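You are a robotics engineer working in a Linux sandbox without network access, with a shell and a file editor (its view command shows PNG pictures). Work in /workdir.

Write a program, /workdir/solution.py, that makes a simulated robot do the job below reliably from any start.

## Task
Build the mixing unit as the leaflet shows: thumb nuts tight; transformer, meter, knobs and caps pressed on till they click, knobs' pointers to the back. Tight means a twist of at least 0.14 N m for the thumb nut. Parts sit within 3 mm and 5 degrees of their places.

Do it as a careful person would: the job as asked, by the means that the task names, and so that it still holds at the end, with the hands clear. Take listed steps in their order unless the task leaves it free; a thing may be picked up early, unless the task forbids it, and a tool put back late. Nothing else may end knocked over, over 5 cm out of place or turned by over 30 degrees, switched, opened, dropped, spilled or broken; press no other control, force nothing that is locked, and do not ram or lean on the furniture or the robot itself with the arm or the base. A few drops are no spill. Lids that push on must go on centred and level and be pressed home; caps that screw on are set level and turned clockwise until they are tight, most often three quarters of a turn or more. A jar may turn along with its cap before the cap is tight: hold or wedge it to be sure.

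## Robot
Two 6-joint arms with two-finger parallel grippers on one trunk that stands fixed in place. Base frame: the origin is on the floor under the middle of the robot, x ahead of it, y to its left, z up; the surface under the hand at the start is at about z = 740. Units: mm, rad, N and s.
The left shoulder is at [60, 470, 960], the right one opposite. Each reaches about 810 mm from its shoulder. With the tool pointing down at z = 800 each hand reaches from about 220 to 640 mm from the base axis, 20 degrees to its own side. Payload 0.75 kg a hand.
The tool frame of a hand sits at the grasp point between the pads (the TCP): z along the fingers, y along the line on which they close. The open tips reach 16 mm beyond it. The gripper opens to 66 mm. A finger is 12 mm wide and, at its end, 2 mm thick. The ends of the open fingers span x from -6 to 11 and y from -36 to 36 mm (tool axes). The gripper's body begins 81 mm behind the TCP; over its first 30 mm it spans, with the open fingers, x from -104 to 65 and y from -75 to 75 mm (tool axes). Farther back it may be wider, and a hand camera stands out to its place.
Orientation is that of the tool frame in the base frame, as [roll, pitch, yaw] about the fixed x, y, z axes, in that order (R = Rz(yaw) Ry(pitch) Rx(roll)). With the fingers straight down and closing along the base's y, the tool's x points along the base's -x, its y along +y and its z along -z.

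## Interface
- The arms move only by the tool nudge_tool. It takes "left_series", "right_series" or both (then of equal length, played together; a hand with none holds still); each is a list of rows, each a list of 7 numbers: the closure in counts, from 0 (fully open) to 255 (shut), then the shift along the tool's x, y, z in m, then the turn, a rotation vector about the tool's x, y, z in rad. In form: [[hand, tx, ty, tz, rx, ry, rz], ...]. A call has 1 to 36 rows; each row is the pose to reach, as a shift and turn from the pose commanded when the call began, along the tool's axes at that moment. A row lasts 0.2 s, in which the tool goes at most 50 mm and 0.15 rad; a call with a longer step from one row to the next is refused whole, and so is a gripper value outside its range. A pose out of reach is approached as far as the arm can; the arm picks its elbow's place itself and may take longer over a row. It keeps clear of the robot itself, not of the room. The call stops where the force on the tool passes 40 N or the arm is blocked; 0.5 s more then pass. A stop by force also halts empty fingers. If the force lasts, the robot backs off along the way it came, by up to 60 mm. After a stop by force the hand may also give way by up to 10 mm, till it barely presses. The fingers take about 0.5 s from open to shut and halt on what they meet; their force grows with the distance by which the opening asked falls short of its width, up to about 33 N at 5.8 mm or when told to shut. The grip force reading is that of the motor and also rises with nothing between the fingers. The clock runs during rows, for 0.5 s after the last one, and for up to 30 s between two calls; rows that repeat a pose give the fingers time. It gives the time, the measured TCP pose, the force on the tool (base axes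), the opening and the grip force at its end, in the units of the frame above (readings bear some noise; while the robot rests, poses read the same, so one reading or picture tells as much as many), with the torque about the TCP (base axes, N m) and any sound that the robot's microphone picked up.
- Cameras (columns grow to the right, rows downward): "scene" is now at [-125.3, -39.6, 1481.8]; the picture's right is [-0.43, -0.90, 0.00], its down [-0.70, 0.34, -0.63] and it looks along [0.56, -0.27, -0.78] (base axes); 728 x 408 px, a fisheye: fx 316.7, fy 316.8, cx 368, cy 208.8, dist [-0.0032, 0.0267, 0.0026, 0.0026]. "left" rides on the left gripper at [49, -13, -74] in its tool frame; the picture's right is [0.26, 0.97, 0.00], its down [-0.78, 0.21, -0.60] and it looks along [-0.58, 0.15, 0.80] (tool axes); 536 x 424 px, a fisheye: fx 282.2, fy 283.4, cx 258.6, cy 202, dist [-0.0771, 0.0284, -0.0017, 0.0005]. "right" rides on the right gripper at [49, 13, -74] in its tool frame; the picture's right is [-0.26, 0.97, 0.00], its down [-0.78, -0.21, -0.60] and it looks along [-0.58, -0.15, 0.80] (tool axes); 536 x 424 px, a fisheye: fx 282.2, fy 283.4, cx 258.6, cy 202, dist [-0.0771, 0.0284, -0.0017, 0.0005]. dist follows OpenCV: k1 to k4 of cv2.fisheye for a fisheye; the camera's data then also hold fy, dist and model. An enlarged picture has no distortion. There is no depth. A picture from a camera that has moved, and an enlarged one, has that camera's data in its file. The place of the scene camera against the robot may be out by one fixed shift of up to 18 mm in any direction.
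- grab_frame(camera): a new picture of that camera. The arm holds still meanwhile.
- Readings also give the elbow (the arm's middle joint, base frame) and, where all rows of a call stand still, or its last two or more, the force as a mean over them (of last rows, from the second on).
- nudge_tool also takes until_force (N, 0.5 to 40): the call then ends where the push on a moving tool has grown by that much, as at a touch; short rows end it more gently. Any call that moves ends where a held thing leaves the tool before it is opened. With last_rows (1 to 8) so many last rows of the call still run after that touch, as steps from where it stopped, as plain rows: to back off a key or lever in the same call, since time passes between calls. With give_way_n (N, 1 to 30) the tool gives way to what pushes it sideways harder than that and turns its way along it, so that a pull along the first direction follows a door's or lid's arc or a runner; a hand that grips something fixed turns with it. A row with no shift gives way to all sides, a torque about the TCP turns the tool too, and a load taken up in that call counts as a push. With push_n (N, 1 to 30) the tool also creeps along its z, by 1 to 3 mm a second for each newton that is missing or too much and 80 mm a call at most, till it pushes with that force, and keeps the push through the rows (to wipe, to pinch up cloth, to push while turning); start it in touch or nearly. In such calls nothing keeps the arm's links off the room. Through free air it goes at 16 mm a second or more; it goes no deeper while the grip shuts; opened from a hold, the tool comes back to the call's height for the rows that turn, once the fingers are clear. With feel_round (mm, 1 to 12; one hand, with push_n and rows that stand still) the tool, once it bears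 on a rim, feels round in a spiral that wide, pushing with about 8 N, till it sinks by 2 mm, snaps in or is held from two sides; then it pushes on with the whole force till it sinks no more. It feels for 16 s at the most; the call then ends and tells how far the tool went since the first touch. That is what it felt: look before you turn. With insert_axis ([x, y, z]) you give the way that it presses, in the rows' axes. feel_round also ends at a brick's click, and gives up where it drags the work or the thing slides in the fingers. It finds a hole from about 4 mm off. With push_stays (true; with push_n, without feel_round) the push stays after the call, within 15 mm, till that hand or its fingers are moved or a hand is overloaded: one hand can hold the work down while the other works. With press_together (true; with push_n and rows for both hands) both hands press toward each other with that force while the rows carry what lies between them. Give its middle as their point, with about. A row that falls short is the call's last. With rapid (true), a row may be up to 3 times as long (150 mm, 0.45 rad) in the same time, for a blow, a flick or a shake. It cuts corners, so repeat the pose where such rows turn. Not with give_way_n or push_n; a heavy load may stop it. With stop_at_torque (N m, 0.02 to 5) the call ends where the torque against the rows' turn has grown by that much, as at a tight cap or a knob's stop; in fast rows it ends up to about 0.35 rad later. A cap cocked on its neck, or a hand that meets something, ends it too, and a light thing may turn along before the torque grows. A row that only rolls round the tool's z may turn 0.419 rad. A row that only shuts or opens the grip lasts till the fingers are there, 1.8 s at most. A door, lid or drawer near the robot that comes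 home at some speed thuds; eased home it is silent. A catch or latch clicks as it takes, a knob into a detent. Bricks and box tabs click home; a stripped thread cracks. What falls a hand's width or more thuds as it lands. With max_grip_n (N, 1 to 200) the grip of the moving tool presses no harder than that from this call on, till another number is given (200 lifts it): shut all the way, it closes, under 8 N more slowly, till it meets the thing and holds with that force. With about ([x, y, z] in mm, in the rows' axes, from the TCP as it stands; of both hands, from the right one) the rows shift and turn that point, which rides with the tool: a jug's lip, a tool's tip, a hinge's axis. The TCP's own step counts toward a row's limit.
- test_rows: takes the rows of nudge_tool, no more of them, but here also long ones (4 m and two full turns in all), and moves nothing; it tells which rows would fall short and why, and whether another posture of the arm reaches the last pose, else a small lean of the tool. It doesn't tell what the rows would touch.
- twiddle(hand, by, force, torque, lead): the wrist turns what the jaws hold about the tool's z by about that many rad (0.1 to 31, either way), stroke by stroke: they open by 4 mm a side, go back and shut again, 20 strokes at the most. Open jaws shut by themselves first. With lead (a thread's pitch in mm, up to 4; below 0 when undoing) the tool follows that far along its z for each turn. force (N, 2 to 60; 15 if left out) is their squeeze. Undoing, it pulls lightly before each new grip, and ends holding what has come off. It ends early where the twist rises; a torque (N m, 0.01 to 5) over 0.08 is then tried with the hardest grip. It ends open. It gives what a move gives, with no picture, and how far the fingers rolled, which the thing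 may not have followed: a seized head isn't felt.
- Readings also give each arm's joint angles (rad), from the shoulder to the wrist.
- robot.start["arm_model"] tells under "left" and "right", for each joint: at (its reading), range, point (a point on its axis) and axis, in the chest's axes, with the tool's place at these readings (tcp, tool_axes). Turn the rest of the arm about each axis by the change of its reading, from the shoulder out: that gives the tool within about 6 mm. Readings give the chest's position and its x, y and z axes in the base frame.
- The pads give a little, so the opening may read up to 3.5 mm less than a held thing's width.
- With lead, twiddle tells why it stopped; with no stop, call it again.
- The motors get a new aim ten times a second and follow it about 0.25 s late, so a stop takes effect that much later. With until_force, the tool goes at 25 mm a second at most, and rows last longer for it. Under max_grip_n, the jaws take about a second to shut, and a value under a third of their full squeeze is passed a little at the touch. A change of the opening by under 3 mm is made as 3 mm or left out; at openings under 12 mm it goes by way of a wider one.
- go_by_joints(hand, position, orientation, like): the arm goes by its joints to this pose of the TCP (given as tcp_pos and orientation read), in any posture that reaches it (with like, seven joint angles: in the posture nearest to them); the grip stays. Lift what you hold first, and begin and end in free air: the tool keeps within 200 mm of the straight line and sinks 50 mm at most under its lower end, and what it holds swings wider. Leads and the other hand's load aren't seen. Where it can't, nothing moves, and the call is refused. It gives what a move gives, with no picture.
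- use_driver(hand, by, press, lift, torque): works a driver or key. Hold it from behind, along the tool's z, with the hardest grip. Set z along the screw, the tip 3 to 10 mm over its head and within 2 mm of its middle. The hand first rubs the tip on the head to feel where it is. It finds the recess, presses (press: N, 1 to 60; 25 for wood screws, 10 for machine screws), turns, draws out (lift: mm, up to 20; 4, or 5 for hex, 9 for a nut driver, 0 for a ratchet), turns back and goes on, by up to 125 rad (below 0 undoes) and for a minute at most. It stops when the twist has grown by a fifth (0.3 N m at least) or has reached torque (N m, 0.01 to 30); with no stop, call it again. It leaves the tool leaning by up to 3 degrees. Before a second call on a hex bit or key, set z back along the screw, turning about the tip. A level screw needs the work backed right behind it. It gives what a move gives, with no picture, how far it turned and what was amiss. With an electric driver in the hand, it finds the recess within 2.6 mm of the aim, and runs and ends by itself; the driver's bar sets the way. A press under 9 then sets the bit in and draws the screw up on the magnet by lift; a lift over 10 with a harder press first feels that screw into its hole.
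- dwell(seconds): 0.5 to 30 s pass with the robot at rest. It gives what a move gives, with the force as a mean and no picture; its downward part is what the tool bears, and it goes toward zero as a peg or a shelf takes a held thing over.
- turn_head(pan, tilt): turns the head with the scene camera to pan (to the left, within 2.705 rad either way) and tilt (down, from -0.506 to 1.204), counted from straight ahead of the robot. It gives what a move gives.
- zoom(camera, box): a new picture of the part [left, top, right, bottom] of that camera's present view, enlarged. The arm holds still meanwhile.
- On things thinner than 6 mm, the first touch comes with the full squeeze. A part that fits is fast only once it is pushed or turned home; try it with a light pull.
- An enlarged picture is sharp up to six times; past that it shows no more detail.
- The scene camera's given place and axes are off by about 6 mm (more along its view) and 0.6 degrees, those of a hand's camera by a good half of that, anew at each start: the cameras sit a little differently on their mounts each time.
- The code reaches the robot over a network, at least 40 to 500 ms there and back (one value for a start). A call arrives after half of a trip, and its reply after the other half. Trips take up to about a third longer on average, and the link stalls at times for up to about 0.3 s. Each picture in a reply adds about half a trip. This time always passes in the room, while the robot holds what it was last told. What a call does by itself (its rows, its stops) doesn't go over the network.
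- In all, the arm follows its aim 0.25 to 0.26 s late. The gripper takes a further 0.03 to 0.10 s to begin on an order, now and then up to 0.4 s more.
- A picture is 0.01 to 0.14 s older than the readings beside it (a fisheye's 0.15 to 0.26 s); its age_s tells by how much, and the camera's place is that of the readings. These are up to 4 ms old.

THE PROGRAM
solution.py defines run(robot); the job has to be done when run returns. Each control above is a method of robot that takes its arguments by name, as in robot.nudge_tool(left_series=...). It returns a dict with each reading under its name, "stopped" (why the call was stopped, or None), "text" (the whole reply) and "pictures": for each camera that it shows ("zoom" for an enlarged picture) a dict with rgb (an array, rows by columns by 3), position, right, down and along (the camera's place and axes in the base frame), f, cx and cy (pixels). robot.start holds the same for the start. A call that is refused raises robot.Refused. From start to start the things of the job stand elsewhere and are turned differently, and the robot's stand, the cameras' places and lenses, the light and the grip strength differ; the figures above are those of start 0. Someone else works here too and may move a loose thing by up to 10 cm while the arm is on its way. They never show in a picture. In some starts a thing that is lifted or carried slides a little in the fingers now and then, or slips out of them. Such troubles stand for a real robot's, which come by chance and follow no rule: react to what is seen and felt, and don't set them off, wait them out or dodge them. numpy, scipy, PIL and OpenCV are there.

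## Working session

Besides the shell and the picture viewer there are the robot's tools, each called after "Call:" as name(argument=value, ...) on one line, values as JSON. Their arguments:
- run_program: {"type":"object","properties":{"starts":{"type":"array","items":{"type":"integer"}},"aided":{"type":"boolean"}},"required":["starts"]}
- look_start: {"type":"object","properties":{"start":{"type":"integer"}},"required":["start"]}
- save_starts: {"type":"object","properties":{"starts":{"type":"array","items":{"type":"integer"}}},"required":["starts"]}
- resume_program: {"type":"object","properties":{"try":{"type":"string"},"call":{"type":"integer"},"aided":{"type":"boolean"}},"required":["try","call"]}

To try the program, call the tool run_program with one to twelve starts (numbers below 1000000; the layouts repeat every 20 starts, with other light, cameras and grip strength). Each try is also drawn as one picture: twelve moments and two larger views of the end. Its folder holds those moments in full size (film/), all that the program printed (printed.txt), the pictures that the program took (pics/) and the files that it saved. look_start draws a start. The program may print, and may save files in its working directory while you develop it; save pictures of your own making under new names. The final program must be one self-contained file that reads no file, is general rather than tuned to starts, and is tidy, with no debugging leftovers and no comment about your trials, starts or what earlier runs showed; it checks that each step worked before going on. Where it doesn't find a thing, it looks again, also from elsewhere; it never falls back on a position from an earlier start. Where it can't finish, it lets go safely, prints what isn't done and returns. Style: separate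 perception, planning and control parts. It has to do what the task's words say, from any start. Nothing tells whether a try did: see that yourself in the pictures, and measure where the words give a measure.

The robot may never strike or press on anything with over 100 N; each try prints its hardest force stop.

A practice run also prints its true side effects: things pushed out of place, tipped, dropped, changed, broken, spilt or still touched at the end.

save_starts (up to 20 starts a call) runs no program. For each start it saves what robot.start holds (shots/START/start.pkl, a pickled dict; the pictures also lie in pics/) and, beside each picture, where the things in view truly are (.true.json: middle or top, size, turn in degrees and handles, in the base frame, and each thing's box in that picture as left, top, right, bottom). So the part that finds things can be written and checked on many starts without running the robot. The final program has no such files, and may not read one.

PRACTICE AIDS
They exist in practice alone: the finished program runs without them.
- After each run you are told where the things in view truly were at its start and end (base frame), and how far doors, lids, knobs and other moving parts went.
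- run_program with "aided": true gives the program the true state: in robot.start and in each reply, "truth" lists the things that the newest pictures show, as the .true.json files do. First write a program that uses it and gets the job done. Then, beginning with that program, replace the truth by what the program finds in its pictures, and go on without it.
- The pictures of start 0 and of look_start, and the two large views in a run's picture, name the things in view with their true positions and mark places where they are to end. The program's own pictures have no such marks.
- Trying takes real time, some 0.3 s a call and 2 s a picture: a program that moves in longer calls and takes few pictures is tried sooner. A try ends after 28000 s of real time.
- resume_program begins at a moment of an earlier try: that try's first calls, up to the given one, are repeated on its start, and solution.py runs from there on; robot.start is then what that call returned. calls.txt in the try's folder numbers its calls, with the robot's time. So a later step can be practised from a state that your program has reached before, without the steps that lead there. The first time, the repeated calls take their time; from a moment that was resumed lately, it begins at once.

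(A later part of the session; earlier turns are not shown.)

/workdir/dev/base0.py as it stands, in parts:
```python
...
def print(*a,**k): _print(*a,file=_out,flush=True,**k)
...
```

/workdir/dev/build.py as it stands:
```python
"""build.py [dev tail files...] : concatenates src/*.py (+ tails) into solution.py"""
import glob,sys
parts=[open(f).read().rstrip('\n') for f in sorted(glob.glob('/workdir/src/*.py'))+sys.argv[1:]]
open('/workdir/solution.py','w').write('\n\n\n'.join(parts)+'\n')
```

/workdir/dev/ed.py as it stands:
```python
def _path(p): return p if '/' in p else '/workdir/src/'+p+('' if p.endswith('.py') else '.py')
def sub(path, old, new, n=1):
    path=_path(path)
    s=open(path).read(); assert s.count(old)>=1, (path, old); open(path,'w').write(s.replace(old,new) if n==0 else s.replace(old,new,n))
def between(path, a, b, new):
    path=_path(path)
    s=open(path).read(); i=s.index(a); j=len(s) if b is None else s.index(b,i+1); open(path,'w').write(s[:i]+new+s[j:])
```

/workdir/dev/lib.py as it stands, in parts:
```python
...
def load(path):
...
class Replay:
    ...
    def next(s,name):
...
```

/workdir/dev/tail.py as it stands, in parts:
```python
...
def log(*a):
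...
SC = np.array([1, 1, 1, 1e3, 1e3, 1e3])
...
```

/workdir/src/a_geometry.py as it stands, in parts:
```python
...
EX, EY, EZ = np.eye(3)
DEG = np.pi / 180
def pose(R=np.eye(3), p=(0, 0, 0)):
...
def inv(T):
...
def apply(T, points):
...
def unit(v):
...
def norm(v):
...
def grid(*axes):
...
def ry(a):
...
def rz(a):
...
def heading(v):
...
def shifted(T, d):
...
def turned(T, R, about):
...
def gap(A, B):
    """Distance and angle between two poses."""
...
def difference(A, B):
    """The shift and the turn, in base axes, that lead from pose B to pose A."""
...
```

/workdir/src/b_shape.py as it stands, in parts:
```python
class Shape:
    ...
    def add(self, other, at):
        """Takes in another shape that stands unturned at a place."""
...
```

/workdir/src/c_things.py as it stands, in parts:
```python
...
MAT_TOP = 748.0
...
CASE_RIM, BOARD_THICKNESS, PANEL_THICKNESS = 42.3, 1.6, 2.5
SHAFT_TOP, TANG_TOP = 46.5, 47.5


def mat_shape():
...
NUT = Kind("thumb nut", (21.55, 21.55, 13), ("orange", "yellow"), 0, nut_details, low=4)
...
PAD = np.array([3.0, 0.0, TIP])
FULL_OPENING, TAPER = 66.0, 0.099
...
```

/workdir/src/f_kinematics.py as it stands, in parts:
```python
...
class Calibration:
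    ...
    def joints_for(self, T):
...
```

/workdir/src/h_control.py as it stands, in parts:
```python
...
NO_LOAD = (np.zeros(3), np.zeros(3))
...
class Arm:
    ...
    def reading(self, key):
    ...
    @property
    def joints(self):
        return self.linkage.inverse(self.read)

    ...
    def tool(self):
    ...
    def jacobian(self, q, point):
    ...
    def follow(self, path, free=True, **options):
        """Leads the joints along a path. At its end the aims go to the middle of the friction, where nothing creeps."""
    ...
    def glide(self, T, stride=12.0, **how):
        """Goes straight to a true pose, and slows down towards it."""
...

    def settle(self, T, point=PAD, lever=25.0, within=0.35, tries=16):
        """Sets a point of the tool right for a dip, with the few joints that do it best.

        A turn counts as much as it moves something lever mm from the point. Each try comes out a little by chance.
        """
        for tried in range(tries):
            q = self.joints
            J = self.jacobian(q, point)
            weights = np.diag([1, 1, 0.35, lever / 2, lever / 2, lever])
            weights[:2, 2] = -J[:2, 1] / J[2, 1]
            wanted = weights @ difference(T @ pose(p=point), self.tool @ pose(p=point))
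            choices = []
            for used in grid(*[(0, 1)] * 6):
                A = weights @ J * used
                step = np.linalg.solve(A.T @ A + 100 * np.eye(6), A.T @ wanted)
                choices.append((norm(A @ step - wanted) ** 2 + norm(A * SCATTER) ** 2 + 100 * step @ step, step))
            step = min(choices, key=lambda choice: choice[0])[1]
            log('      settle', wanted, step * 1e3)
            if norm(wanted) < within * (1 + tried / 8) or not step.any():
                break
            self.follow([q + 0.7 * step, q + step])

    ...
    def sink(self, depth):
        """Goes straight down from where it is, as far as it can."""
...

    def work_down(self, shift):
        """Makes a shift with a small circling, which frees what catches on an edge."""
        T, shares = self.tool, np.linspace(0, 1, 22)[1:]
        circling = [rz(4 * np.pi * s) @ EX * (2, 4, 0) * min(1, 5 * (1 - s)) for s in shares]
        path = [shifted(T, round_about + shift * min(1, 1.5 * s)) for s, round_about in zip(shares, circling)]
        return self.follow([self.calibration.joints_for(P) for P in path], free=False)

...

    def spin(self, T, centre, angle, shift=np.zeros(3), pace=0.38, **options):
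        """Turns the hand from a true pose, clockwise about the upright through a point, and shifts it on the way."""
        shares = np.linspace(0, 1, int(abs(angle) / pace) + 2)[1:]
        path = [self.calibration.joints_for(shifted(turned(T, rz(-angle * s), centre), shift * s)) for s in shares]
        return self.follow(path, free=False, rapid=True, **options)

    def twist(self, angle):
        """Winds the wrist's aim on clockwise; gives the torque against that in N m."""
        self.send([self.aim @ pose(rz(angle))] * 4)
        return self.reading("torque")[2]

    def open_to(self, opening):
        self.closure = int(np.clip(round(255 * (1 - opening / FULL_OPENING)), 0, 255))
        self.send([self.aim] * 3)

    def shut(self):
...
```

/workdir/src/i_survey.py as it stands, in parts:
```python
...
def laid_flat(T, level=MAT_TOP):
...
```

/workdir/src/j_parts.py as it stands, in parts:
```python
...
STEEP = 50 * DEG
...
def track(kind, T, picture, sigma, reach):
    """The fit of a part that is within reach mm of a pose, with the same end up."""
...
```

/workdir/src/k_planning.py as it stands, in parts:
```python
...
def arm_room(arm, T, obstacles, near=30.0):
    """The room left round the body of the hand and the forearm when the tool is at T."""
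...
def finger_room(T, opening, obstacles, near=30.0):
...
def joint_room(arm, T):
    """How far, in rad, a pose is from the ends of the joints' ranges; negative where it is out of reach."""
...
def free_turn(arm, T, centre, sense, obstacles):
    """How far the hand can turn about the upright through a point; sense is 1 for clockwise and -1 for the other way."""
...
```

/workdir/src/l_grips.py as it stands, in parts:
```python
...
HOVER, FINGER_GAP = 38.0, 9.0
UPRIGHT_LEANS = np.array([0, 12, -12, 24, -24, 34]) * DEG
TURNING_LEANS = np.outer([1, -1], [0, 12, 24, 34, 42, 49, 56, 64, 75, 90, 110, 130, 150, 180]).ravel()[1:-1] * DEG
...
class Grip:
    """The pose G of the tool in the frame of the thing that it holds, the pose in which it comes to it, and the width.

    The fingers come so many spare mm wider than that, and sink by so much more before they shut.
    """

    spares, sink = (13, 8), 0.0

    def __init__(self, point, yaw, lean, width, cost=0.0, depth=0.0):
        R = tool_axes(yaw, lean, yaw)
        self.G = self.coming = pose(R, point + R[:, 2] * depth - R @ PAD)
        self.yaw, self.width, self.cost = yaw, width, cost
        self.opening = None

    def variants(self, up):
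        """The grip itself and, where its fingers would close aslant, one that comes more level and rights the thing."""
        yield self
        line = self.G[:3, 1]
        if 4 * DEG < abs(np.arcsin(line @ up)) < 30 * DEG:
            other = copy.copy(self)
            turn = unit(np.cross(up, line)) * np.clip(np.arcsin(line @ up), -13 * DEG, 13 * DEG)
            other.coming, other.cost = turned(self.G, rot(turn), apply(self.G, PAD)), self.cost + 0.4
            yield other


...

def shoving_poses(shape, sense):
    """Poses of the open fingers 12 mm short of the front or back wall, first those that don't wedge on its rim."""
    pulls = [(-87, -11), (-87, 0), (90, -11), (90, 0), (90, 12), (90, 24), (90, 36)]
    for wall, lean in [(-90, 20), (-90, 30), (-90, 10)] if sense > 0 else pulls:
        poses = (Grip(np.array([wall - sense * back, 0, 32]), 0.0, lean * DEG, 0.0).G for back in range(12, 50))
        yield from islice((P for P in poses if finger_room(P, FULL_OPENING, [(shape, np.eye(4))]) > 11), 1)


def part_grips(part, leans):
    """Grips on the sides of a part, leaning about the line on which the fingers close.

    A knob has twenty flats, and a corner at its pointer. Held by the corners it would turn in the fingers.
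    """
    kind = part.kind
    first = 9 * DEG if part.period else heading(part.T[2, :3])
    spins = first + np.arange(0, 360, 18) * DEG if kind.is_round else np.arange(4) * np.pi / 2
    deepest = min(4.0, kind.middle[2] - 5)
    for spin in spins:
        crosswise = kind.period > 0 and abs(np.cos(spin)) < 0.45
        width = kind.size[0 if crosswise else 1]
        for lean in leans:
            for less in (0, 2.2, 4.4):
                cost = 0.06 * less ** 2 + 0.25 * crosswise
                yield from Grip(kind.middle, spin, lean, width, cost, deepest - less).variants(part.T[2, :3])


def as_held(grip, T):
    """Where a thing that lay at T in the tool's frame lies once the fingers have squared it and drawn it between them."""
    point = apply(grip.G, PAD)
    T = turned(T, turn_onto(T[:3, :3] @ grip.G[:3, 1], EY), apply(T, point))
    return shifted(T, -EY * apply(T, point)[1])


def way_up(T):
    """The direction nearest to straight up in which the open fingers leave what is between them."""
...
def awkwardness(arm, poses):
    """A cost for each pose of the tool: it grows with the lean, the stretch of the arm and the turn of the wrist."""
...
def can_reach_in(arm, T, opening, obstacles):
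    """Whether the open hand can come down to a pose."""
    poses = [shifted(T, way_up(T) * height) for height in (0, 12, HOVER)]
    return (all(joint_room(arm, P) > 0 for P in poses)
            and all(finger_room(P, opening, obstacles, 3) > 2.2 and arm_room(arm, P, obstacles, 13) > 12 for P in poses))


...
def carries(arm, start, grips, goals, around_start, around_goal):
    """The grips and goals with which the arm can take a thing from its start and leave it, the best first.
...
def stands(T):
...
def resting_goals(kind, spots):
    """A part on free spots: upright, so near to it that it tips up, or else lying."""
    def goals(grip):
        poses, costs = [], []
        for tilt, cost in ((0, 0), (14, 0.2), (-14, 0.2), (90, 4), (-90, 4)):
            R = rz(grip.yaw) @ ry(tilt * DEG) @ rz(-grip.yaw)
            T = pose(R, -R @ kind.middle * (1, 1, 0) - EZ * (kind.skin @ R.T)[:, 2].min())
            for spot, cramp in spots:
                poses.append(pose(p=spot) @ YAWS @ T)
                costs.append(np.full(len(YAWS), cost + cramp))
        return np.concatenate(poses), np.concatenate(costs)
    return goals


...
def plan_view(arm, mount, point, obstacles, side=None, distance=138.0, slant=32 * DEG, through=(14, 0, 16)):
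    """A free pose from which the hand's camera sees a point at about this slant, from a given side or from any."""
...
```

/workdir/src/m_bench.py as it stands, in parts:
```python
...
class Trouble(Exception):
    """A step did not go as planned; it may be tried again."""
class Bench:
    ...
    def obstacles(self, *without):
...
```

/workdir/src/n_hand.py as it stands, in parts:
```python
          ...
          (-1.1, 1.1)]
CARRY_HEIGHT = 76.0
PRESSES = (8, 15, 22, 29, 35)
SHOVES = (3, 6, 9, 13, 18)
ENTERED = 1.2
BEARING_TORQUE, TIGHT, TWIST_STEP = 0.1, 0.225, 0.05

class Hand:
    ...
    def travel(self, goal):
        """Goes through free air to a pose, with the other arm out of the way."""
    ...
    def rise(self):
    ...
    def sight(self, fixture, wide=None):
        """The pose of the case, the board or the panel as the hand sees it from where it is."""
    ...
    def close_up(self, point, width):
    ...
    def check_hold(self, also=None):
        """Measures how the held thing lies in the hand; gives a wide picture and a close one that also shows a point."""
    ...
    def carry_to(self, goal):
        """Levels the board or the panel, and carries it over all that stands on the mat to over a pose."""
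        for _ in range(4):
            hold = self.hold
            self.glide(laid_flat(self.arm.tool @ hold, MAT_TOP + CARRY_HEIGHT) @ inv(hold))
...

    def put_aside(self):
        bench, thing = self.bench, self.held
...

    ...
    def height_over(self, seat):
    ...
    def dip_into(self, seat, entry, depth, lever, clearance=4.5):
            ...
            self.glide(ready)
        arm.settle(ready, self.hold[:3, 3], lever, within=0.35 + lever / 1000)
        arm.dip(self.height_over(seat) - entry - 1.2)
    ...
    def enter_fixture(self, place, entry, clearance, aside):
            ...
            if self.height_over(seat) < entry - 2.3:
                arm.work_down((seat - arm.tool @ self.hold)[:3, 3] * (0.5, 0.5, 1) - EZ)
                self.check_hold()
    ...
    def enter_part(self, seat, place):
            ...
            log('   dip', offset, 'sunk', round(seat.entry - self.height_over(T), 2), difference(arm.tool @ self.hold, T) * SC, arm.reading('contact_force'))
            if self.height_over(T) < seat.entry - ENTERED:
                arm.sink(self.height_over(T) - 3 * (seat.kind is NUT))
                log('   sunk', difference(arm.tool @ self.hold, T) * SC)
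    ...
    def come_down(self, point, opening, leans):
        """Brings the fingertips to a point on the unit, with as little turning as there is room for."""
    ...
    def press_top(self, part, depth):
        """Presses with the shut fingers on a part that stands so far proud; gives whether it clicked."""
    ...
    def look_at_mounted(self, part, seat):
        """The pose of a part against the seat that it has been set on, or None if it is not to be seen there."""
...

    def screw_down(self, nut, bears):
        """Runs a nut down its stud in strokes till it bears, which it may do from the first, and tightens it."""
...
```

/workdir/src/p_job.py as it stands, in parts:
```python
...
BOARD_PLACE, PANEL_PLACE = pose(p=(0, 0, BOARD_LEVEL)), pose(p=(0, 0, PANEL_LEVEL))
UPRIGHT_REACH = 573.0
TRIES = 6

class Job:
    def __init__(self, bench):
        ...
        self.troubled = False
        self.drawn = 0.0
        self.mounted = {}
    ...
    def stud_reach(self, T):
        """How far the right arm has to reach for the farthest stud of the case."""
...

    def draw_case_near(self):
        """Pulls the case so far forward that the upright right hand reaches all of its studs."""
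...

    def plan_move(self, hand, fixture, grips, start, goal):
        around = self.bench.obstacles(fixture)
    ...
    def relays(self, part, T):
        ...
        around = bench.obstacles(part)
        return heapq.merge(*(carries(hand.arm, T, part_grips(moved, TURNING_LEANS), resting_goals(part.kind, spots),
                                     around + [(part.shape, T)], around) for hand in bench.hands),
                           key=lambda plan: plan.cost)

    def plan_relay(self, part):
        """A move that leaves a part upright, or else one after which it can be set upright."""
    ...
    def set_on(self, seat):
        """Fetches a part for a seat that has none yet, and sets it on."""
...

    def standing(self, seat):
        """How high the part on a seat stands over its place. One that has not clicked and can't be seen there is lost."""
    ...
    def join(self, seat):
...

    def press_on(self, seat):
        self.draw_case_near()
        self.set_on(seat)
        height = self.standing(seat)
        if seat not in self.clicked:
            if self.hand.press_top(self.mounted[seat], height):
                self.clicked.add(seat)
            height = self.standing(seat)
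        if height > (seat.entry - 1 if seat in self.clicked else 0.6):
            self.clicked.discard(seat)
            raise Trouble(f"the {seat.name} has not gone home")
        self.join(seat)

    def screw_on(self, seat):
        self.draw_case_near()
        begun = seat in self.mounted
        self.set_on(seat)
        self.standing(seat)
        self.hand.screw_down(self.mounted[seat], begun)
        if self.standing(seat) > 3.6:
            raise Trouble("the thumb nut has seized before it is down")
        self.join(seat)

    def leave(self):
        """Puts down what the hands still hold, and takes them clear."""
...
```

```bash
cd /workdir && cat > /tmp/edit5.py <<'E'
exec(open('/workdir/dev/ed.py').read())
# ---- control
between('h_control','    def settle(','            wanted =','''    def settle(self, T, point=PAD, lever=25.0, within=0.35, tries=16, for_dip=False):
        """Sets a point of the tool right, or right for a dip, with the few joints that do it best.

        A turn counts as much as it moves something lever mm from the point. Each try comes out a little by chance.
        """
        for tried in range(tries):
            q = self.joints
            J = self.jacobian(q, point)
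            weights = np.diag([1, 1, 0.35 if for_dip else 0.6, lever / 2, lever / 2, lever])
            weights[:2, 2] = -J[:2, 1] / J[2, 1] * for_dip
''')
sub('h_control','def work_down(self, shift):','def work_down(self, shift, radii):')
sub('h_control','@ EX * (2, 4, 0) *','@ EX * (*radii, 0) *')
between('h_control','    def twist(','    def open_to','''    def twist(self, T):
        """Turns the hand on to a true pose; gives the torque against that in N m."""
        self.follow([self.calibration.joints_for(T)] * 2, free=False)
        return self.reading("torque")[2]

''')
sub('h_control','pace=0.38, **options):','pace=0.38):')
sub('h_control','return self.follow(path, free=False, rapid=True, **options)','return self.follow(path, free=False, rapid=True)')
# ---- hand
sub('n_hand','BEARING_TORQUE, TIGHT, TWIST_STEP = 0.1, 0.225, 0.05','BEARING_TORQUE, TIGHT = 0.13, 0.21')
sub('n_hand','CARRY_HEIGHT = 76.0','CARRY_HEIGHTS = (112.0, 100.0, 88.0, 76.0)')
sub('n_hand','within=0.35 + lever / 1000)','within=0.35 + lever / 1000, for_dip=True)')
sub('n_hand','* (0.5, 0.5, 1) - EZ)','* (0.5, 0.5, 1) - EZ, (2, 4))')
between('n_hand','        for _ in range(4):\n            hold = self.hold','    def put_aside','''        def over(T):
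            poses = [laid_flat(T, MAT_TOP + height) @ inv(self.hold) for height in CARRY_HEIGHTS]
            return next((P for P in poses if joint_room(self.arm, P) > 0), poses[-1])

        for _ in range(4):
            hold = self.hold
            self.glide(over(self.arm.tool @ hold))
            self.check_hold()
            if gap(hold, self.hold)[1] < 0.03:
                break
        self.glide(over(goal))

''')
sub('n_hand','''            if self.height_over(T) < seat.entry - ENTERED:
                arm.sink(''','''            if self.height_over(T) > seat.entry - ENTERED:
                arm.work_down(-EZ * 2.5, (1.4, 1.4))
                log('   circled', round(seat.entry - self.height_over(T), 2), difference(arm.tool @ self.hold, T) * SC, arm.reading('contact_force'))
            if self.height_over(T) < seat.entry - ENTERED:
                arm.sink(''')
between('n_hand','    def screw_down(',None,'''    def screw_down(self, nut, free):
        """Runs a nut down its stud in strokes and tightens it. It is known to turn freely for so many rad."""
        arm, around, home = self.arm, self.bench.obstacles(), nut.centre
        wide_open = NUT.size[0] + 10

        def round_nut():
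            return Grip(nut.centre - EZ * 3.5, heading(-arm.tool[:, 0]), 0.0, 0.0).G

        self.come_down(nut.centre - EZ * 3.5, wide_open, [0.0])
        for _ in range(14):
            arm.spin(round_nut(), nut.centre, free_turn(arm, round_nut(), nut.centre, -1, around))
            fit = track(NUT, nut.T, self.close_up(nut.centre, 70), [3, 3, 1, 0.005, 0.005, 0.1], 6)
            if fit.score < 0.55:
                raise Trouble("the thumb nut is no longer between the fingers")
            nut.T = fit.T
            arm.settle(round_nut(), within=0.7, tries=6)
            if abs(arm.shut() - NUT.size[0]) > 4:
                raise Trouble("the fingers did not close on the thumb nut")
            room = free_turn(arm, arm.tool, nut.centre, 1, around)
            quick = min(room, free)
            if quick:
                back = np.clip(home - nut.centre, (-3, -3, 0), (3, 3, 0)) * (1, 1, 0) * quick / room
                arm.spin(arm.tool, nut.centre, quick, back - EZ * quick * NUT_LEAD, 0.13)
                free -= quick
            log('   stroke', round(fit.score, 2), nut.centre - home, round(quick, 1), arm.reading('torque'), arm.opening)
            tight = self.tighten(nut.centre, room - quick)
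            if arm.opening < NUT.size[0] - 6:
                raise Trouble("the fingers have slipped off the thumb nut")
            arm.open_to(wide_open)
            if tight:
                return self.rise()
        raise Trouble("the thumb nut does not get tight")

    def tighten(self, centre, room):
        """Twists on step by step, for so many rad at most; gives whether the nut has withstood the full twist three times.

        The fingers pass on that much only just after the nut's flats, so the steps are small once something resists.
        """
        arm, start, angle, torques = self.arm, self.arm.tool, 0.0, [0.0]
        while angle < room and arm.opening > NUT.size[0] - 6:
            angle += 0.05 if max(torques[-12:]) > BEARING_TORQUE else 0.17
            torques.append(arm.twist(shifted(turned(start, rz(-angle), centre), -EZ * angle * NUT_LEAD)))
            if sum(torque >= TIGHT for torque in torques[-24:]) >= 3:
                log('   tighten', round(angle, 1), torques, arm.opening)
                return True
        log('   not tight', round(angle, 1), torques, arm.opening) if angle else None
        return False

    def shove(self, case, goal, way, P):
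        """Slides the case one way to a pose, with the open fingers brought against a wall from the pose P in its frame."""
        arm = self.arm
        self.travel(case.T @ shifted(P, EZ * 45))
        arm.open_to(FULL_OPENING)
        self.glide(self.sight(case) @ P)
        touching, way = shifted(P, way * 12), goal[:3, :3] @ way
        for force in SHOVES:
            arm.load = (PAD, -force * way)
            free = arm.glide(goal @ touching, 7.0, free=False)
            log('   shove', force, difference(arm.tool, goal @ touching) * SC, arm.reading('contact_force'))
            if not free or way @ (goal @ touching - arm.tool)[:3, 3] < 3:
                break
        arm.load = NO_LOAD
        case.T = laid_flat(arm.tool @ inv(touching))
        self.glide(shifted(arm.tool, -way * 12))
        self.glide(shifted(arm.tool, EZ * 45))
        self.sight(case)
''')
sub('c_things','SHAFT_TOP, TANG_TOP = 46.5, 47.5\n','SHAFT_TOP, TANG_TOP = 46.5, 47.5\nNUT_LEAD, NUT_FREE_RUN = 0.8 / (2 * np.pi), 31.0\n')
# ---- planning
between('l_grips','def shoving_poses(','def part_grips','''def shoving_poses(case, way):
    """Poses of the open fingers 12 mm short of a wall of the case, first those that don't wedge on its rim."""
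    half = abs(way[:2]) @ case.size / 2
    pulls = [(half - 3, -11), (half - 3, 0), *((-half, lean) for lean in (-11, 0, 12, 24, 36))]
    pushes = [(-half, lean) for lean in (20, 30, 10, 38, 46)]
    yaw, options = (0.0, pulls) if way[0] < 0 else (heading(way), pushes)
    for wall, lean in options:
        poses = (Grip(way * (wall - back) + EZ * 32, yaw, lean * DEG, 0.0).G for back in range(12, 50))
        yield from islice((P for P in poses if finger_room(P, FULL_OPENING, [(case.shape, np.eye(4))]) > 11), 1)


''')
sub('l_grips','''    spins = first + np.arange(0, 360, 18) * DEG if kind.is_round else np.arange(4) * np.pi / 2
''','''    spins = first + np.arange(0, 360, (9 if part.tilt > STEEP else 18) if kind.is_round else 90) * DEG
''')
# ---- job
sub('p_job','self.drawn = 0.0','self.slid = np.zeros(3)')
sub('p_job','UPRIGHT_REACH = 573.0','UPRIGHT_REACH = 573.0\nFARTHEST_FORWARD, FARTHEST_RIGHT = 75.0, 70.0')
between('p_job','    def draw_case_near','    def plan_move','''    def slide_case(self, goal, way):
        """Has either hand slide the case along one of its axes."""
        case, start, around = self.case, self.case.T, self.bench.obstacles()
        for hand in self.bench.hands[::-1]:
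            for P in shoving_poses(case, way):
                if (can_reach_in(hand.arm, start @ P, FULL_OPENING, around)
                        and can_reach_in(hand.arm, goal @ P, FULL_OPENING, around[:2])):
                    hand.shove(case, goal, way, P)
                    self.slid += (inv(start) @ case.T)[:3, 3]
                    return
        raise Trouble("the case is out of reach")

    def draw_case_near(self, way=-EX, limit=FARTHEST_FORWARD):
        """Slides the case till the upright right hand reaches all of its studs, but not off the mat."""
        mat = self.bench.mat
        for _ in range(3):
            square = pose(mat[:3, :3], self.case.T[:3, 3])
            for needed in range(0, 200, 2):
                goal = square @ pose(p=way * needed)
                place = (inv(mat) @ goal)[:3, 3]
                if way @ place > limit or (place[0] < 22 and self.stud_reach(goal) < UPRIGHT_REACH):
                    break
            log('case needs', needed, way)
            if needed < 14:
                return
            self.slide_case(goal, way)

    def push_case_back(self):
        for axis in (EY, EX):
            if -axis @ self.slid > 15:
                self.slide_case(self.case.T @ pose(p=-axis * self.slid), axis)
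        if self.slid.min() < -30:
            raise Trouble("the unit did not slide back")

''')
between('p_job','    def standing(','    def join','''    def standing(self, seat, expected=np.inf):
        """How high the part on a seat stands over its place; more than is expected has to show from all sides.

        One that has not clicked and can't be seen there is lost.
        """
        bench, hand, part = self.bench, self.hand, self.mounted[seat]
        middle = apply(self.case.T @ seat.place, part.kind.middle)
        views = (plan_view(hand.arm, hand.camera.mount, middle, bench.obstacles(), side) for side in (-EX, EY, -EY))
        here, heights = hand.arm.tool, []
        for T in chain([here] * (norm(here[:3, 3] - middle) < 90), (T for T in views if T is not None)):
            if T is not here:
                hand.travel(T)
                hand.arm.open_to(50)
            offset = hand.look_at_mounted(part, seat)
            heights += [] if offset is None else [offset[2, 3]]
            if heights and heights[-1] < expected:
                break
        if heights or seat in self.clicked:
            return min(heights, default=0.0)
        bench.parts.remove(self.mounted.pop(seat))
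        bench.lost_at = middle
        raise Trouble(f"the {part.name} has not stayed on its seat")

''')
between('p_job','    def press_on','    def leave','''    def press_on(self, seat):
        self.draw_case_near()
        self.set_on(seat)
        if seat not in self.clicked and self.hand.press_top(self.mounted[seat], self.standing(seat)):
            self.clicked.add(seat)
        limit = min(seat.entry - 1, 2.5) if seat in self.clicked else 0.6
        if self.standing(seat, limit) > limit:
            self.clicked.discard(seat)
            raise Trouble(f"the {seat.name} has not gone home")
        self.join(seat)

    def screw_on(self, seat):
        self.draw_case_near()
        self.draw_case_near(-EY, FARTHEST_RIGHT)
        free = 0.0 if seat in self.mounted else NUT_FREE_RUN
        self.set_on(seat)
        self.standing(seat)
        self.hand.screw_down(self.mounted[seat], free)
        if self.standing(seat, 2.5) > 2.5:
            raise Trouble("the thumb nut has seized before it is down")
        self.join(seat)

''')
E
python3 /tmp/edit5.py && python3 dev/build.py dev/tail.py && python3 dev/names.py && python3 dev/r7.py | tail -4; grep -h "mounted" runs/036_start171/out.txt | cut -c1-120 | awk 'NR%2==0' | head -14
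```

```text
undefined set()
unused {'io', 'plain', 'traceback', 'truth', 'sys', 'GAIN_X', 'dump', 'resumed', 'run'}
unused methods ['on_level', 'persistent_id', 'persistent_load']
right 56 0.06 -8.3 -14.2 False
right 47 0.02 -5.2 -6.9 False
right 44 0 724.0626601239879
7 [array([414., -16., 748.]), array([384.,   4., 748.]), array([444., -46., 748.]), array([474., -76., 748.]), array([384., -36., 748.]), array([354.,  24., 748.]), array([414., -66., 748.])]
[268 454s]    mounted transformer [0.87, 0.86, 0.42] [-0.1  -0.14  0.18 -9.87 -4.38 -0.05] [([457.0, -174.0, 774.0], [76
[437 823s]    mounted thumb nut [0.86, 0.88, 0.85] [-0.43  0.56  1.   -0.03 -6.93 -0.02] [([476.0, -83.0, 801.0], [794.0
[614 1176s]    mounted thumb nut [0.91, 0.91, 0.91] [-0.37  0.56  1.28  2.87 10.86  0.07] [([313.0, -319.0, 801.0], [794
[814 1582s]    mounted thumb nut [0.93, 0.92, 0.36] [ 0.14  1.26 -0.75  1.24 18.68 -0.06] [([475.0, -325.0, 801.0], [794
[892 1676s]    mounted thumb nut [0.92, 0.93, 0.93] [-1.11  0.84  5.68 -7.75  3.94  0.01] [([320.0, -92.0, 806.0], [799.
[1029 2001s]    mounted master knob [0.84, 0.84, 0.85] [-0.44 -0.28  0.52 -5.09  5.44 17.08] [([358.0, -287.0, 804.0], [
[1261 2270s]    mounted yellow gain knob [0.95, 0.95, 0.95] [-0.71  0.15 -0.1  -0.55  4.2  -4.77] [([417.0, -168.0, 804.
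[1357 2394s]    mounted blue gain knob [0.93, 0.92, 0.92] [ 0.11  0.37 -0.28  4.86 10.25 -4.34] [([418.0, -240.0, 804.0]
[1415 2471s]    mounted yellow fader cap [0.9, 0.9, 0.5] [-0.66  0.17  0.37  0.3   7.83  3.13] [([365.0, -169.0, 803.0],
[1475 2542s]    mounted blue fader cap [0.89, 0.9, 0.62] [-0.29  0.35  0.44  0.49 14.48  2.41] [([360.0, -241.0, 803.0],
```

```bash
cd /workdir && python3 dev/r7.py | grep "^left [0-9]* [0-9]* 5"; python3 - <<'E'
import json,glob
for s in range(20):
    seen={}
    for f in glob.glob(f'/workdir/shots/{s}/pics/*.true.json'):
        d=json.load(open(f))
        for t in (d if isinstance(d,list) else d['things']):
            seen[(t['name'],tuple(t['centre']))]=t
    b=[t for t in seen.values() if t['name']=='circuit board']
    M=(b[0]['centre'][0]-76,b[0]['centre'][1]-304) if b else (0,0)
    print(s,M,[(t['name'].split()[-1],int(t['centre'][0]),int(t['centre'][1]),t.get('tilt'),t.get('yaw')) for t in seen.values() if t['name'] not in('circuit board','mixing unit panel') and (t.get('tilt') or 0)>8])
print(t)
E
```

```text
left 558 1 589.023328999894
0 (458.0, -347.0) [('meter', 297, 103, 112, -176.0), ('knob', 307, -810, 90, 0.0), ('cap', 416, -797, 23, -160.0)]
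1 (458.0, -247.0) [('transformer', 443, 221, 90, 2.0), ('meter', 358, 116, 90, 151.0), ('nut', 389, 204, 90, -175.0), ('knob', 273, -499, 90, -97.0)]
2 (508.0, -247.0) [('meter', 452, 191, 90, 114.0), ('cap', 321, -633, 90, -160.0)]
3 (458.0, -197.0) [('transformer', 350, 260, 90, -1.0), ('meter', 386, 104, 90, -3.0)]
4 (458.0, -247.0) [('transformer', 270, 151, 90, -92.0), ('meter', 366, 105, 90, 146.0)]
5 (508.0, -197.0) [('meter', 435, 218, 90, -9.0)]
6 (458.0, -347.0) [('meter', 445, 99, 107, -153.0), ('knob', 270, -790, 86, 113.0), ('nut', 510, 103, 90, 178.0)]
7 (458.0, -297.0) [('meter', 339, 137, 90, -114.0)]
8 (458.0, -247.0) [('meter', 377, 93, 90, -95.0), ('nut', 457, 201, 16, -126.0), ('cap', 284, -452, 37, 116.0)]
9 (458.0, -247.0) [('meter', 291, 208, 90, -108.0)]
10 (458.0, -197.0) [('meter', 403, 236, 90, 177.0)]
11 (408.0, -197.0) [('meter', 372, 119, 90, -35.0), ('knob', 265, -655, 86, -174.0), ('cap', 306, -643, 34, 40.0), ('nut', 414, 251, 38, 55.0), ('nut', 300, 259, 90, 8.0)]
12 (458.0, -347.0) [('meter', 445, 100, 76, -35.0), ('nut', 359, 104, 90, 169.0), ('cap', 282, -659, 36, 79.0)]
13 (458.0, -247.0) [('meter', 342, -31, 90, -82.0)]
14 (508.0, -297.0) [('meter', 457, -31, 90, 72.0), ('nut', 328, -29, 90, 85.0), ('cap', 332, -512, 46, 106.0)]
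15 (458.0, -147.0) [('meter', 341, 338, 90, 75.0), ('nut', 440, 303, 90, -3.0)]
16 (508.0, -247.0) [('meter', 478, 189, 90, -9.0), ('cap', 323, -554, 90, -36.0), ('cap', 377, -707, 90, -113.0)]
17 (458.0, -347.0) [('meter', 342, 78, 90, 105.0)]
18 (458.0, -247.0) [('meter', 310, -19, 90, -173.0), ('nut', 325, 204, 90, 173.0), ('nut', 468, 203, 90, -2.0)]
19 (458.0, -197.0) [('meter', 312, 249, 109, 160.0), ('cap', 417, -648, 27, 6.0), ('knob', 267, -516, 90, -92.0)]
{'name': 'thumb nut', 'centre': [332.0, 194.0, 754.0], 'size': [22.0, 22.0, 13.0], 'yaw': -44.0, 'tilt': 0, 'foot_top_z': [748.0, 761.0], 'box': [185, 68, 204, 87]}
```

```bash
cd /workdir && cat > dev/r9.py <<'E'
exec(open('/workdir/dev/lib.py').read())
j=load('036_start166/s8.ck'); b=j.bench
p=[p for p in b.parts if p.kind is NUT][0]
arm=b.left.arm; out=[]; O=b.obstacles()
for g in part_grips(p,TURNING_LEANS):
    T=p.T@g.coming
    if np.isfinite(awkwardness(arm,T[None])[0]):
        P=[shifted(T,way_up(T)*h) for h in (0,12,HOVER)]
        a=min(arm_room(arm,Q,O) for Q in P); jr=min(joint_room(arm,Q) for Q in P)
        if a>5 and jr>-0.05: out.append((round(min(finger_room(Q,g.width+8,O) for Q in P),1),round(a),round(jr,2),lean(T),round(np.arcsin(T[2,1])/DEG),round(np.arcsin((p.T@g.G)[2,1])/DEG),T[:3,2].round(2).tolist(),round(g.cost,1)))
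for o in sorted(out)[::-1][:12]: print(*o)
E
python3 dev/r9.py
```

```text
4.0 11 0.28 18 18 18 [0.31, -0.01, -0.95] 1.2
4.0 11 0.28 18 18 18 [0.31, -0.01, -0.95] 0.3
3.8 23 0.33 27 27 27 [0.45, -0.02, -0.89] 1.2
2.6 7 0.03 27 -18 -18 [0.3, 0.33, -0.89] 1.2
2.5 6 0.03 27 -18 -18 [0.3, 0.33, -0.89] 0.3
2.2 30 -0.01 27 18 18 [0.3, 0.33, -0.89] 0.3
2.1 30 -0.01 27 18 18 [0.3, 0.33, -0.89] 1.2
2.1 10 0.27 18 18 18 [0.31, -0.01, -0.95] 0.0
1.9 23 0.33 27 27 27 [0.45, -0.02, -0.89] 0.3
1.6 23 0.29 36 36 36 [0.59, -0.02, -0.81] 1.2
1.3 6 0.12 33 -27 -27 [0.44, 0.33, -0.84] 1.2
1.0 30 0.09 33 27 27 [0.44, 0.33, -0.84] 1.2
```

```bash
cd /workdir && cat > /tmp/edit6.py <<'E'
exec(open('/workdir/dev/ed.py').read())
sub('l_grips','''        self.yaw, self.width, self.cost = yaw, width, cost
''','''        self.width, self.cost = width, cost
        self.rests = [(rz(yaw) @ ry(tilt * DEG) @ rz(-yaw), cost)
                      for tilt, cost in ((0, 0), (14, 0.2), (-14, 0.2), (90, 4), (-90, 4))]
''')
sub('l_grips','''    The fingers come so many spare mm wider than that, and sink by so much more before they shut.
''','''    The fingers come so many spare mm wider than that, and sink by so much more before they shut. Its rests are the
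    turns in which the thing may be put down, each with a cost: upright, so near to it that it tips up, or lying.
''')
sub('l_grips','''def as_held(''','''def end_grips(part):
    """Grips on the ends of a round part that lies on its side, which serve to get it out of a tight place."""
    for axis in (EZ, -EZ) if part.kind.is_round and part.tilt > STEEP else ():
        ahead = unit(np.cross(axis, part.T[2, :3]))
        lying = pose(np.c_[ahead, axis, np.cross(ahead, axis)], EZ * part.kind.height / 2)
        for lean, less in grid(UPRIGHT_LEANS, [0, 3, 6]):
            grip = Grip(np.zeros(3), 0.0, lean, part.kind.height, 0.5 + 0.03 * less ** 2, 5 - less)
            grip.G = grip.coming = lying @ grip.G
            grip.rests = [(lying[:3, :3].T, 4)]
            yield grip


def as_held(''')
between('l_grips','    """A part on free spots: upright','            T = pose(R, -R @','''    """A part on free spots, in each of a grip's rests."""
    def goals(grip):
        poses, costs = [], []
        for R, cost in grip.rests:
''')
sub('l_grips','''    spins = first + np.arange(0, 360, (9 if part.tilt > STEEP else 18) if kind.is_round else 90) * DEG
''','''    spins = first + np.arange(0, 360, 18 if kind.is_round else 90) * DEG
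''')
sub('p_job','''        return heapq.merge(*(carries(hand.arm, T, part_grips(moved, TURNING_LEANS), resting_goals(part.kind, spots),
                                     around + [(part.shape, T)], around) for hand in bench.hands),
                           key=lambda plan: plan.cost)''','''        return heapq.merge(*(carries(hand.arm, T, chain(part_grips(moved, TURNING_LEANS), end_grips(moved)),
                                     resting_goals(part.kind, spots), around + [(part.shape, T)], around)
                             for hand in bench.hands), key=lambda plan: plan.cost)''')
E
python3 /tmp/edit6.py && grep -n "\.yaw" src/*.py; cat > dev/r10.py <<'E'
exec(open('/workdir/dev/lib.py').read())
j=load('036_start166/s8.ck'); b=j.bench
p=[p for p in b.parts if p.kind is NUT][0]
for k in range(3):
    t=time.time(); plan=j.plan_relay(p); print(plan.hand,round(plan.cost,2),lean(p.T@plan.grip.G),lean(plan.goal@plan.grip.G),plan.grip.width,plan.grip.opening,plan.goal[:3,3],plan.goal[:3,2],round(time.time()-t,1))
    p.T=plan.goal
    if stands(p.T): break
E
python3 dev/r10.py
```

```text
Traceback (most recent call last):
  File "/workdir/dev/r10.py", line 5, in <module>
    t=time.time(); plan=j.plan_relay(p); print(plan.hand,round(plan.cost,2),lean(p.T@plan.grip.G),lean(plan.goal@plan.grip.G),plan.grip.width,plan.grip.opening,plan.goal[:3,3],plan.goal[:3,2],round(time.time()-t,1))
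                        ~~~~~~~~~~~~^^^
  File "/workdir/src/p_job.py", line 164, in plan_relay
    raise Trouble(f"the {part.name} is out of reach")
Trouble: the thumb nut is out of reach
```

```bash
cd /workdir && sed -i 's/for g in part_grips(p,TURNING_LEANS)/for g in end_grips(p)/; s/if a>5 and jr>-0.05: //' dev/r9.py && python3 dev/r9.py; sed -n '/^def tool_axes/,/^$/p' src/*.py; sed -n '/^def grid/,/^$/p' src/a_geometry.py
```

```text
3.5 -24 0.07 0 0 0 [-0.0, -0.0, -1.0] 1.6
3.5 -26 0.04 0 0 0 [-0.0, -0.0, -1.0] 1.6
2.5 -1 0.24 12 0 0 [0.21, -0.01, -0.98] 1.6
2.4 -4 0.22 12 0 0 [0.21, -0.01, -0.98] 1.6
1.5 11 0.33 24 0 0 [0.41, -0.02, -0.91] 1.6
1.2 11 0.32 24 0 0 [0.41, -0.02, -0.91] 1.6
0.5 -24 0.07 0 0 0 [-0.0, -0.0, -1.0] 0.8
0.5 -25 0.03 0 0 0 [-0.0, -0.0, -1.0] 0.8
0.3 11 0.31 34 0 0 [0.56, -0.02, -0.83] 1.6
-0.4 -1 0.23 12 0 0 [0.21, -0.01, -0.98] 0.8
-0.6 -4 0.22 12 0 0 [0.21, -0.01, -0.98] 0.8
-1.2 11 0.32 24 0 0 [0.41, -0.02, -0.91] 0.8
def tool_axes(yaw, lean=0.0, towards=0.0):
    """Fingers down and turned by yaw, then leaned so that the tips point towards a heading."""
    return rz(towards) @ ry(-lean) @ rz(yaw - towards) @ DOWN

def grid(*axes):
    return np.stack(np.meshgrid(*axes), -1).reshape(-1, len(axes))
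```

```bash
cd /workdir && cat > /tmp/edit7.py <<'E'
exec(open('/workdir/dev/ed.py').read())
sub('l_grips','grid(UPRIGHT_LEANS, [0, 3, 6])','grid(UPRIGHT_LEANS, [0, 3, 5.5, 7.5])')
sub('l_grips','arm_room(arm, P, obstacles, 13) > 12 for P','arm_room(arm, P, obstacles, 11) > 10 for P')
sub('l_grips','''    spins = first + np.arange(0, 360, 18 if kind.is_round else 90) * DEG
''','''    spins = first + np.arange(0, 360, (9 if part.tilt > STEEP else 18) if kind.is_round else 90) * DEG
''')
E
python3 /tmp/edit7.py && python3 dev/r10.py
```

```text
left 5.3 18 0 21.55 34.55 [358.15  16.68 758.85] [-0.5   0.87  0.  ] 4.0
left 2.37 27 50 21.55 34.55 [363.84  16.13 749.81] [ 0.01 -0.24  0.97] 1.7
```

```bash
cd /workdir && sed -n '/def hides/,/^$/p' src/b_shape.py; sed -n '/def on_level/,/^$/p' src/d_vision.py; grep -n "rectangles_in\|ground_level\|beyond_mat\|room_on_table" src/*.py | cut -c1-110; sed -n '/def enlarged/,/^$/p' src/g_cameras.py
```

```text
    def hides(self, points, eye, margin=-0.2):
        """Which of the lines from the points to the eye pass through the shape, grown by the margin."""
        d = eye - points
        d = np.where(np.abs(d) < 1e-6, 1e-6, d)
        hidden = np.zeros(len(points), bool)
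        if len(self.boxes):
            offset = (self.boxes[:, :3] - points[:, None]) / d[:, None]
            half = np.abs((self.boxes[:, 3:] + margin) / d[:, None])
            hidden |= (np.maximum((offset - half).max(2), 0) < np.minimum((offset + half).min(2), 1)).any(1)
        if len(self.cylinders):
            c = self.cylinders
            offset = c[:, :2] - points[:, None, :2]
            dd = (d[:, :2] ** 2).sum(1)[:, None]
            mid = (offset * d[:, None, :2]).sum(2) / dd
            half2 = mid ** 2 - ((offset ** 2).sum(2) - (c[:, 4] + margin) ** 2) / dd
            half = np.sqrt(np.maximum(half2, 0))
            za, zb = ((z - points[:, 2:]) / d[:, 2:] for z in (c[:, 2] - margin, c[:, 3] + margin))
            enter = np.maximum(np.maximum(mid - half, np.minimum(za, zb)), 0)
            hidden |= (enter < np.minimum(np.minimum(mid + half, np.maximum(za, zb)), 1)).any(1)
        for faces in self.blocks:
            rate = d @ faces[:, :3].T
            t = (margin - points @ faces[:, :3].T - faces[:, 3]) / np.where(np.abs(rate) < 1e-9, 1e-9, rate)
            enter, leave = np.where(rate < 0, t, 0).max(1), np.where(rate >= 0, t, 1).min(1)
            hidden |= np.maximum(enter, 0) < np.minimum(leave, 1)
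        return hidden

    def on_level(self, pixels, z):
        d = self.rays(pixels)
        return self.camera[:3, 3] + d * (z - self.camera[2, 3]) / d[..., 2:]

src/d_vision.py:259:def rectangles_in(picture, level, size, around, span, keep=4, cell=3.0):
src/i_survey.py:29:              for T in rectangles_in(wide, MAT_TOP, MAT_SIZE, (450, -250), 750, keep=6, cel
src/i_survey.py:38:    for T in rectangles_in(wide, level + rim, size, mat[:3, 3], 560, keep=5, cell=4.0):
src/j_parts.py:46:def beyond_mat(mat, points):
src/j_parts.py:51:def room_on_table(mat, points):
src/j_parts.py:57:def ground_level(mat, points, margin=0.0):
src/j_parts.py:58:    return np.where(beyond_mat(mat, points).max(-1) < margin, MAT_TOP, TABLE_TOP)
src/j_parts.py:66:        T = shifted(T, ray * (ground_level(mat, skin, -2.0) - skin[:, 2]).max() / ray[2])
src/j_parts.py:76:    for axis, beyond in enumerate(beyond_mat(mat, point)):
src/j_parts.py:177:    return max((part for part in parts if part.colour in part.kind.colours and room_on_tabl
src/j_parts.py:213:    return points[(room_on_table(mat, points) > 0) & picture.sees(points + EZ * 6)]
src/m_bench.py:90:                    elif room_on_table(self.mat, point) > 12 and all(norm(point - d) > 12 fo
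    def enlarged(self, wide, point, width):
        """The surroundings of a point in the newest wide picture, about width mm across."""
        half = max(width / 2 / norm(point - wide.camera[:3, 3]) * wide.f[0], 30)
        centre = np.clip(wide.project(point), 20, wide.size - 20)
        box = np.r_[np.maximum(centre - half, 0), np.minimum(centre + half, wide.size - 1)]
        return self._picture(self.robot.zoom(camera=self.name, box=box.astype(int).tolist())["pictures"]["zoom"])
```

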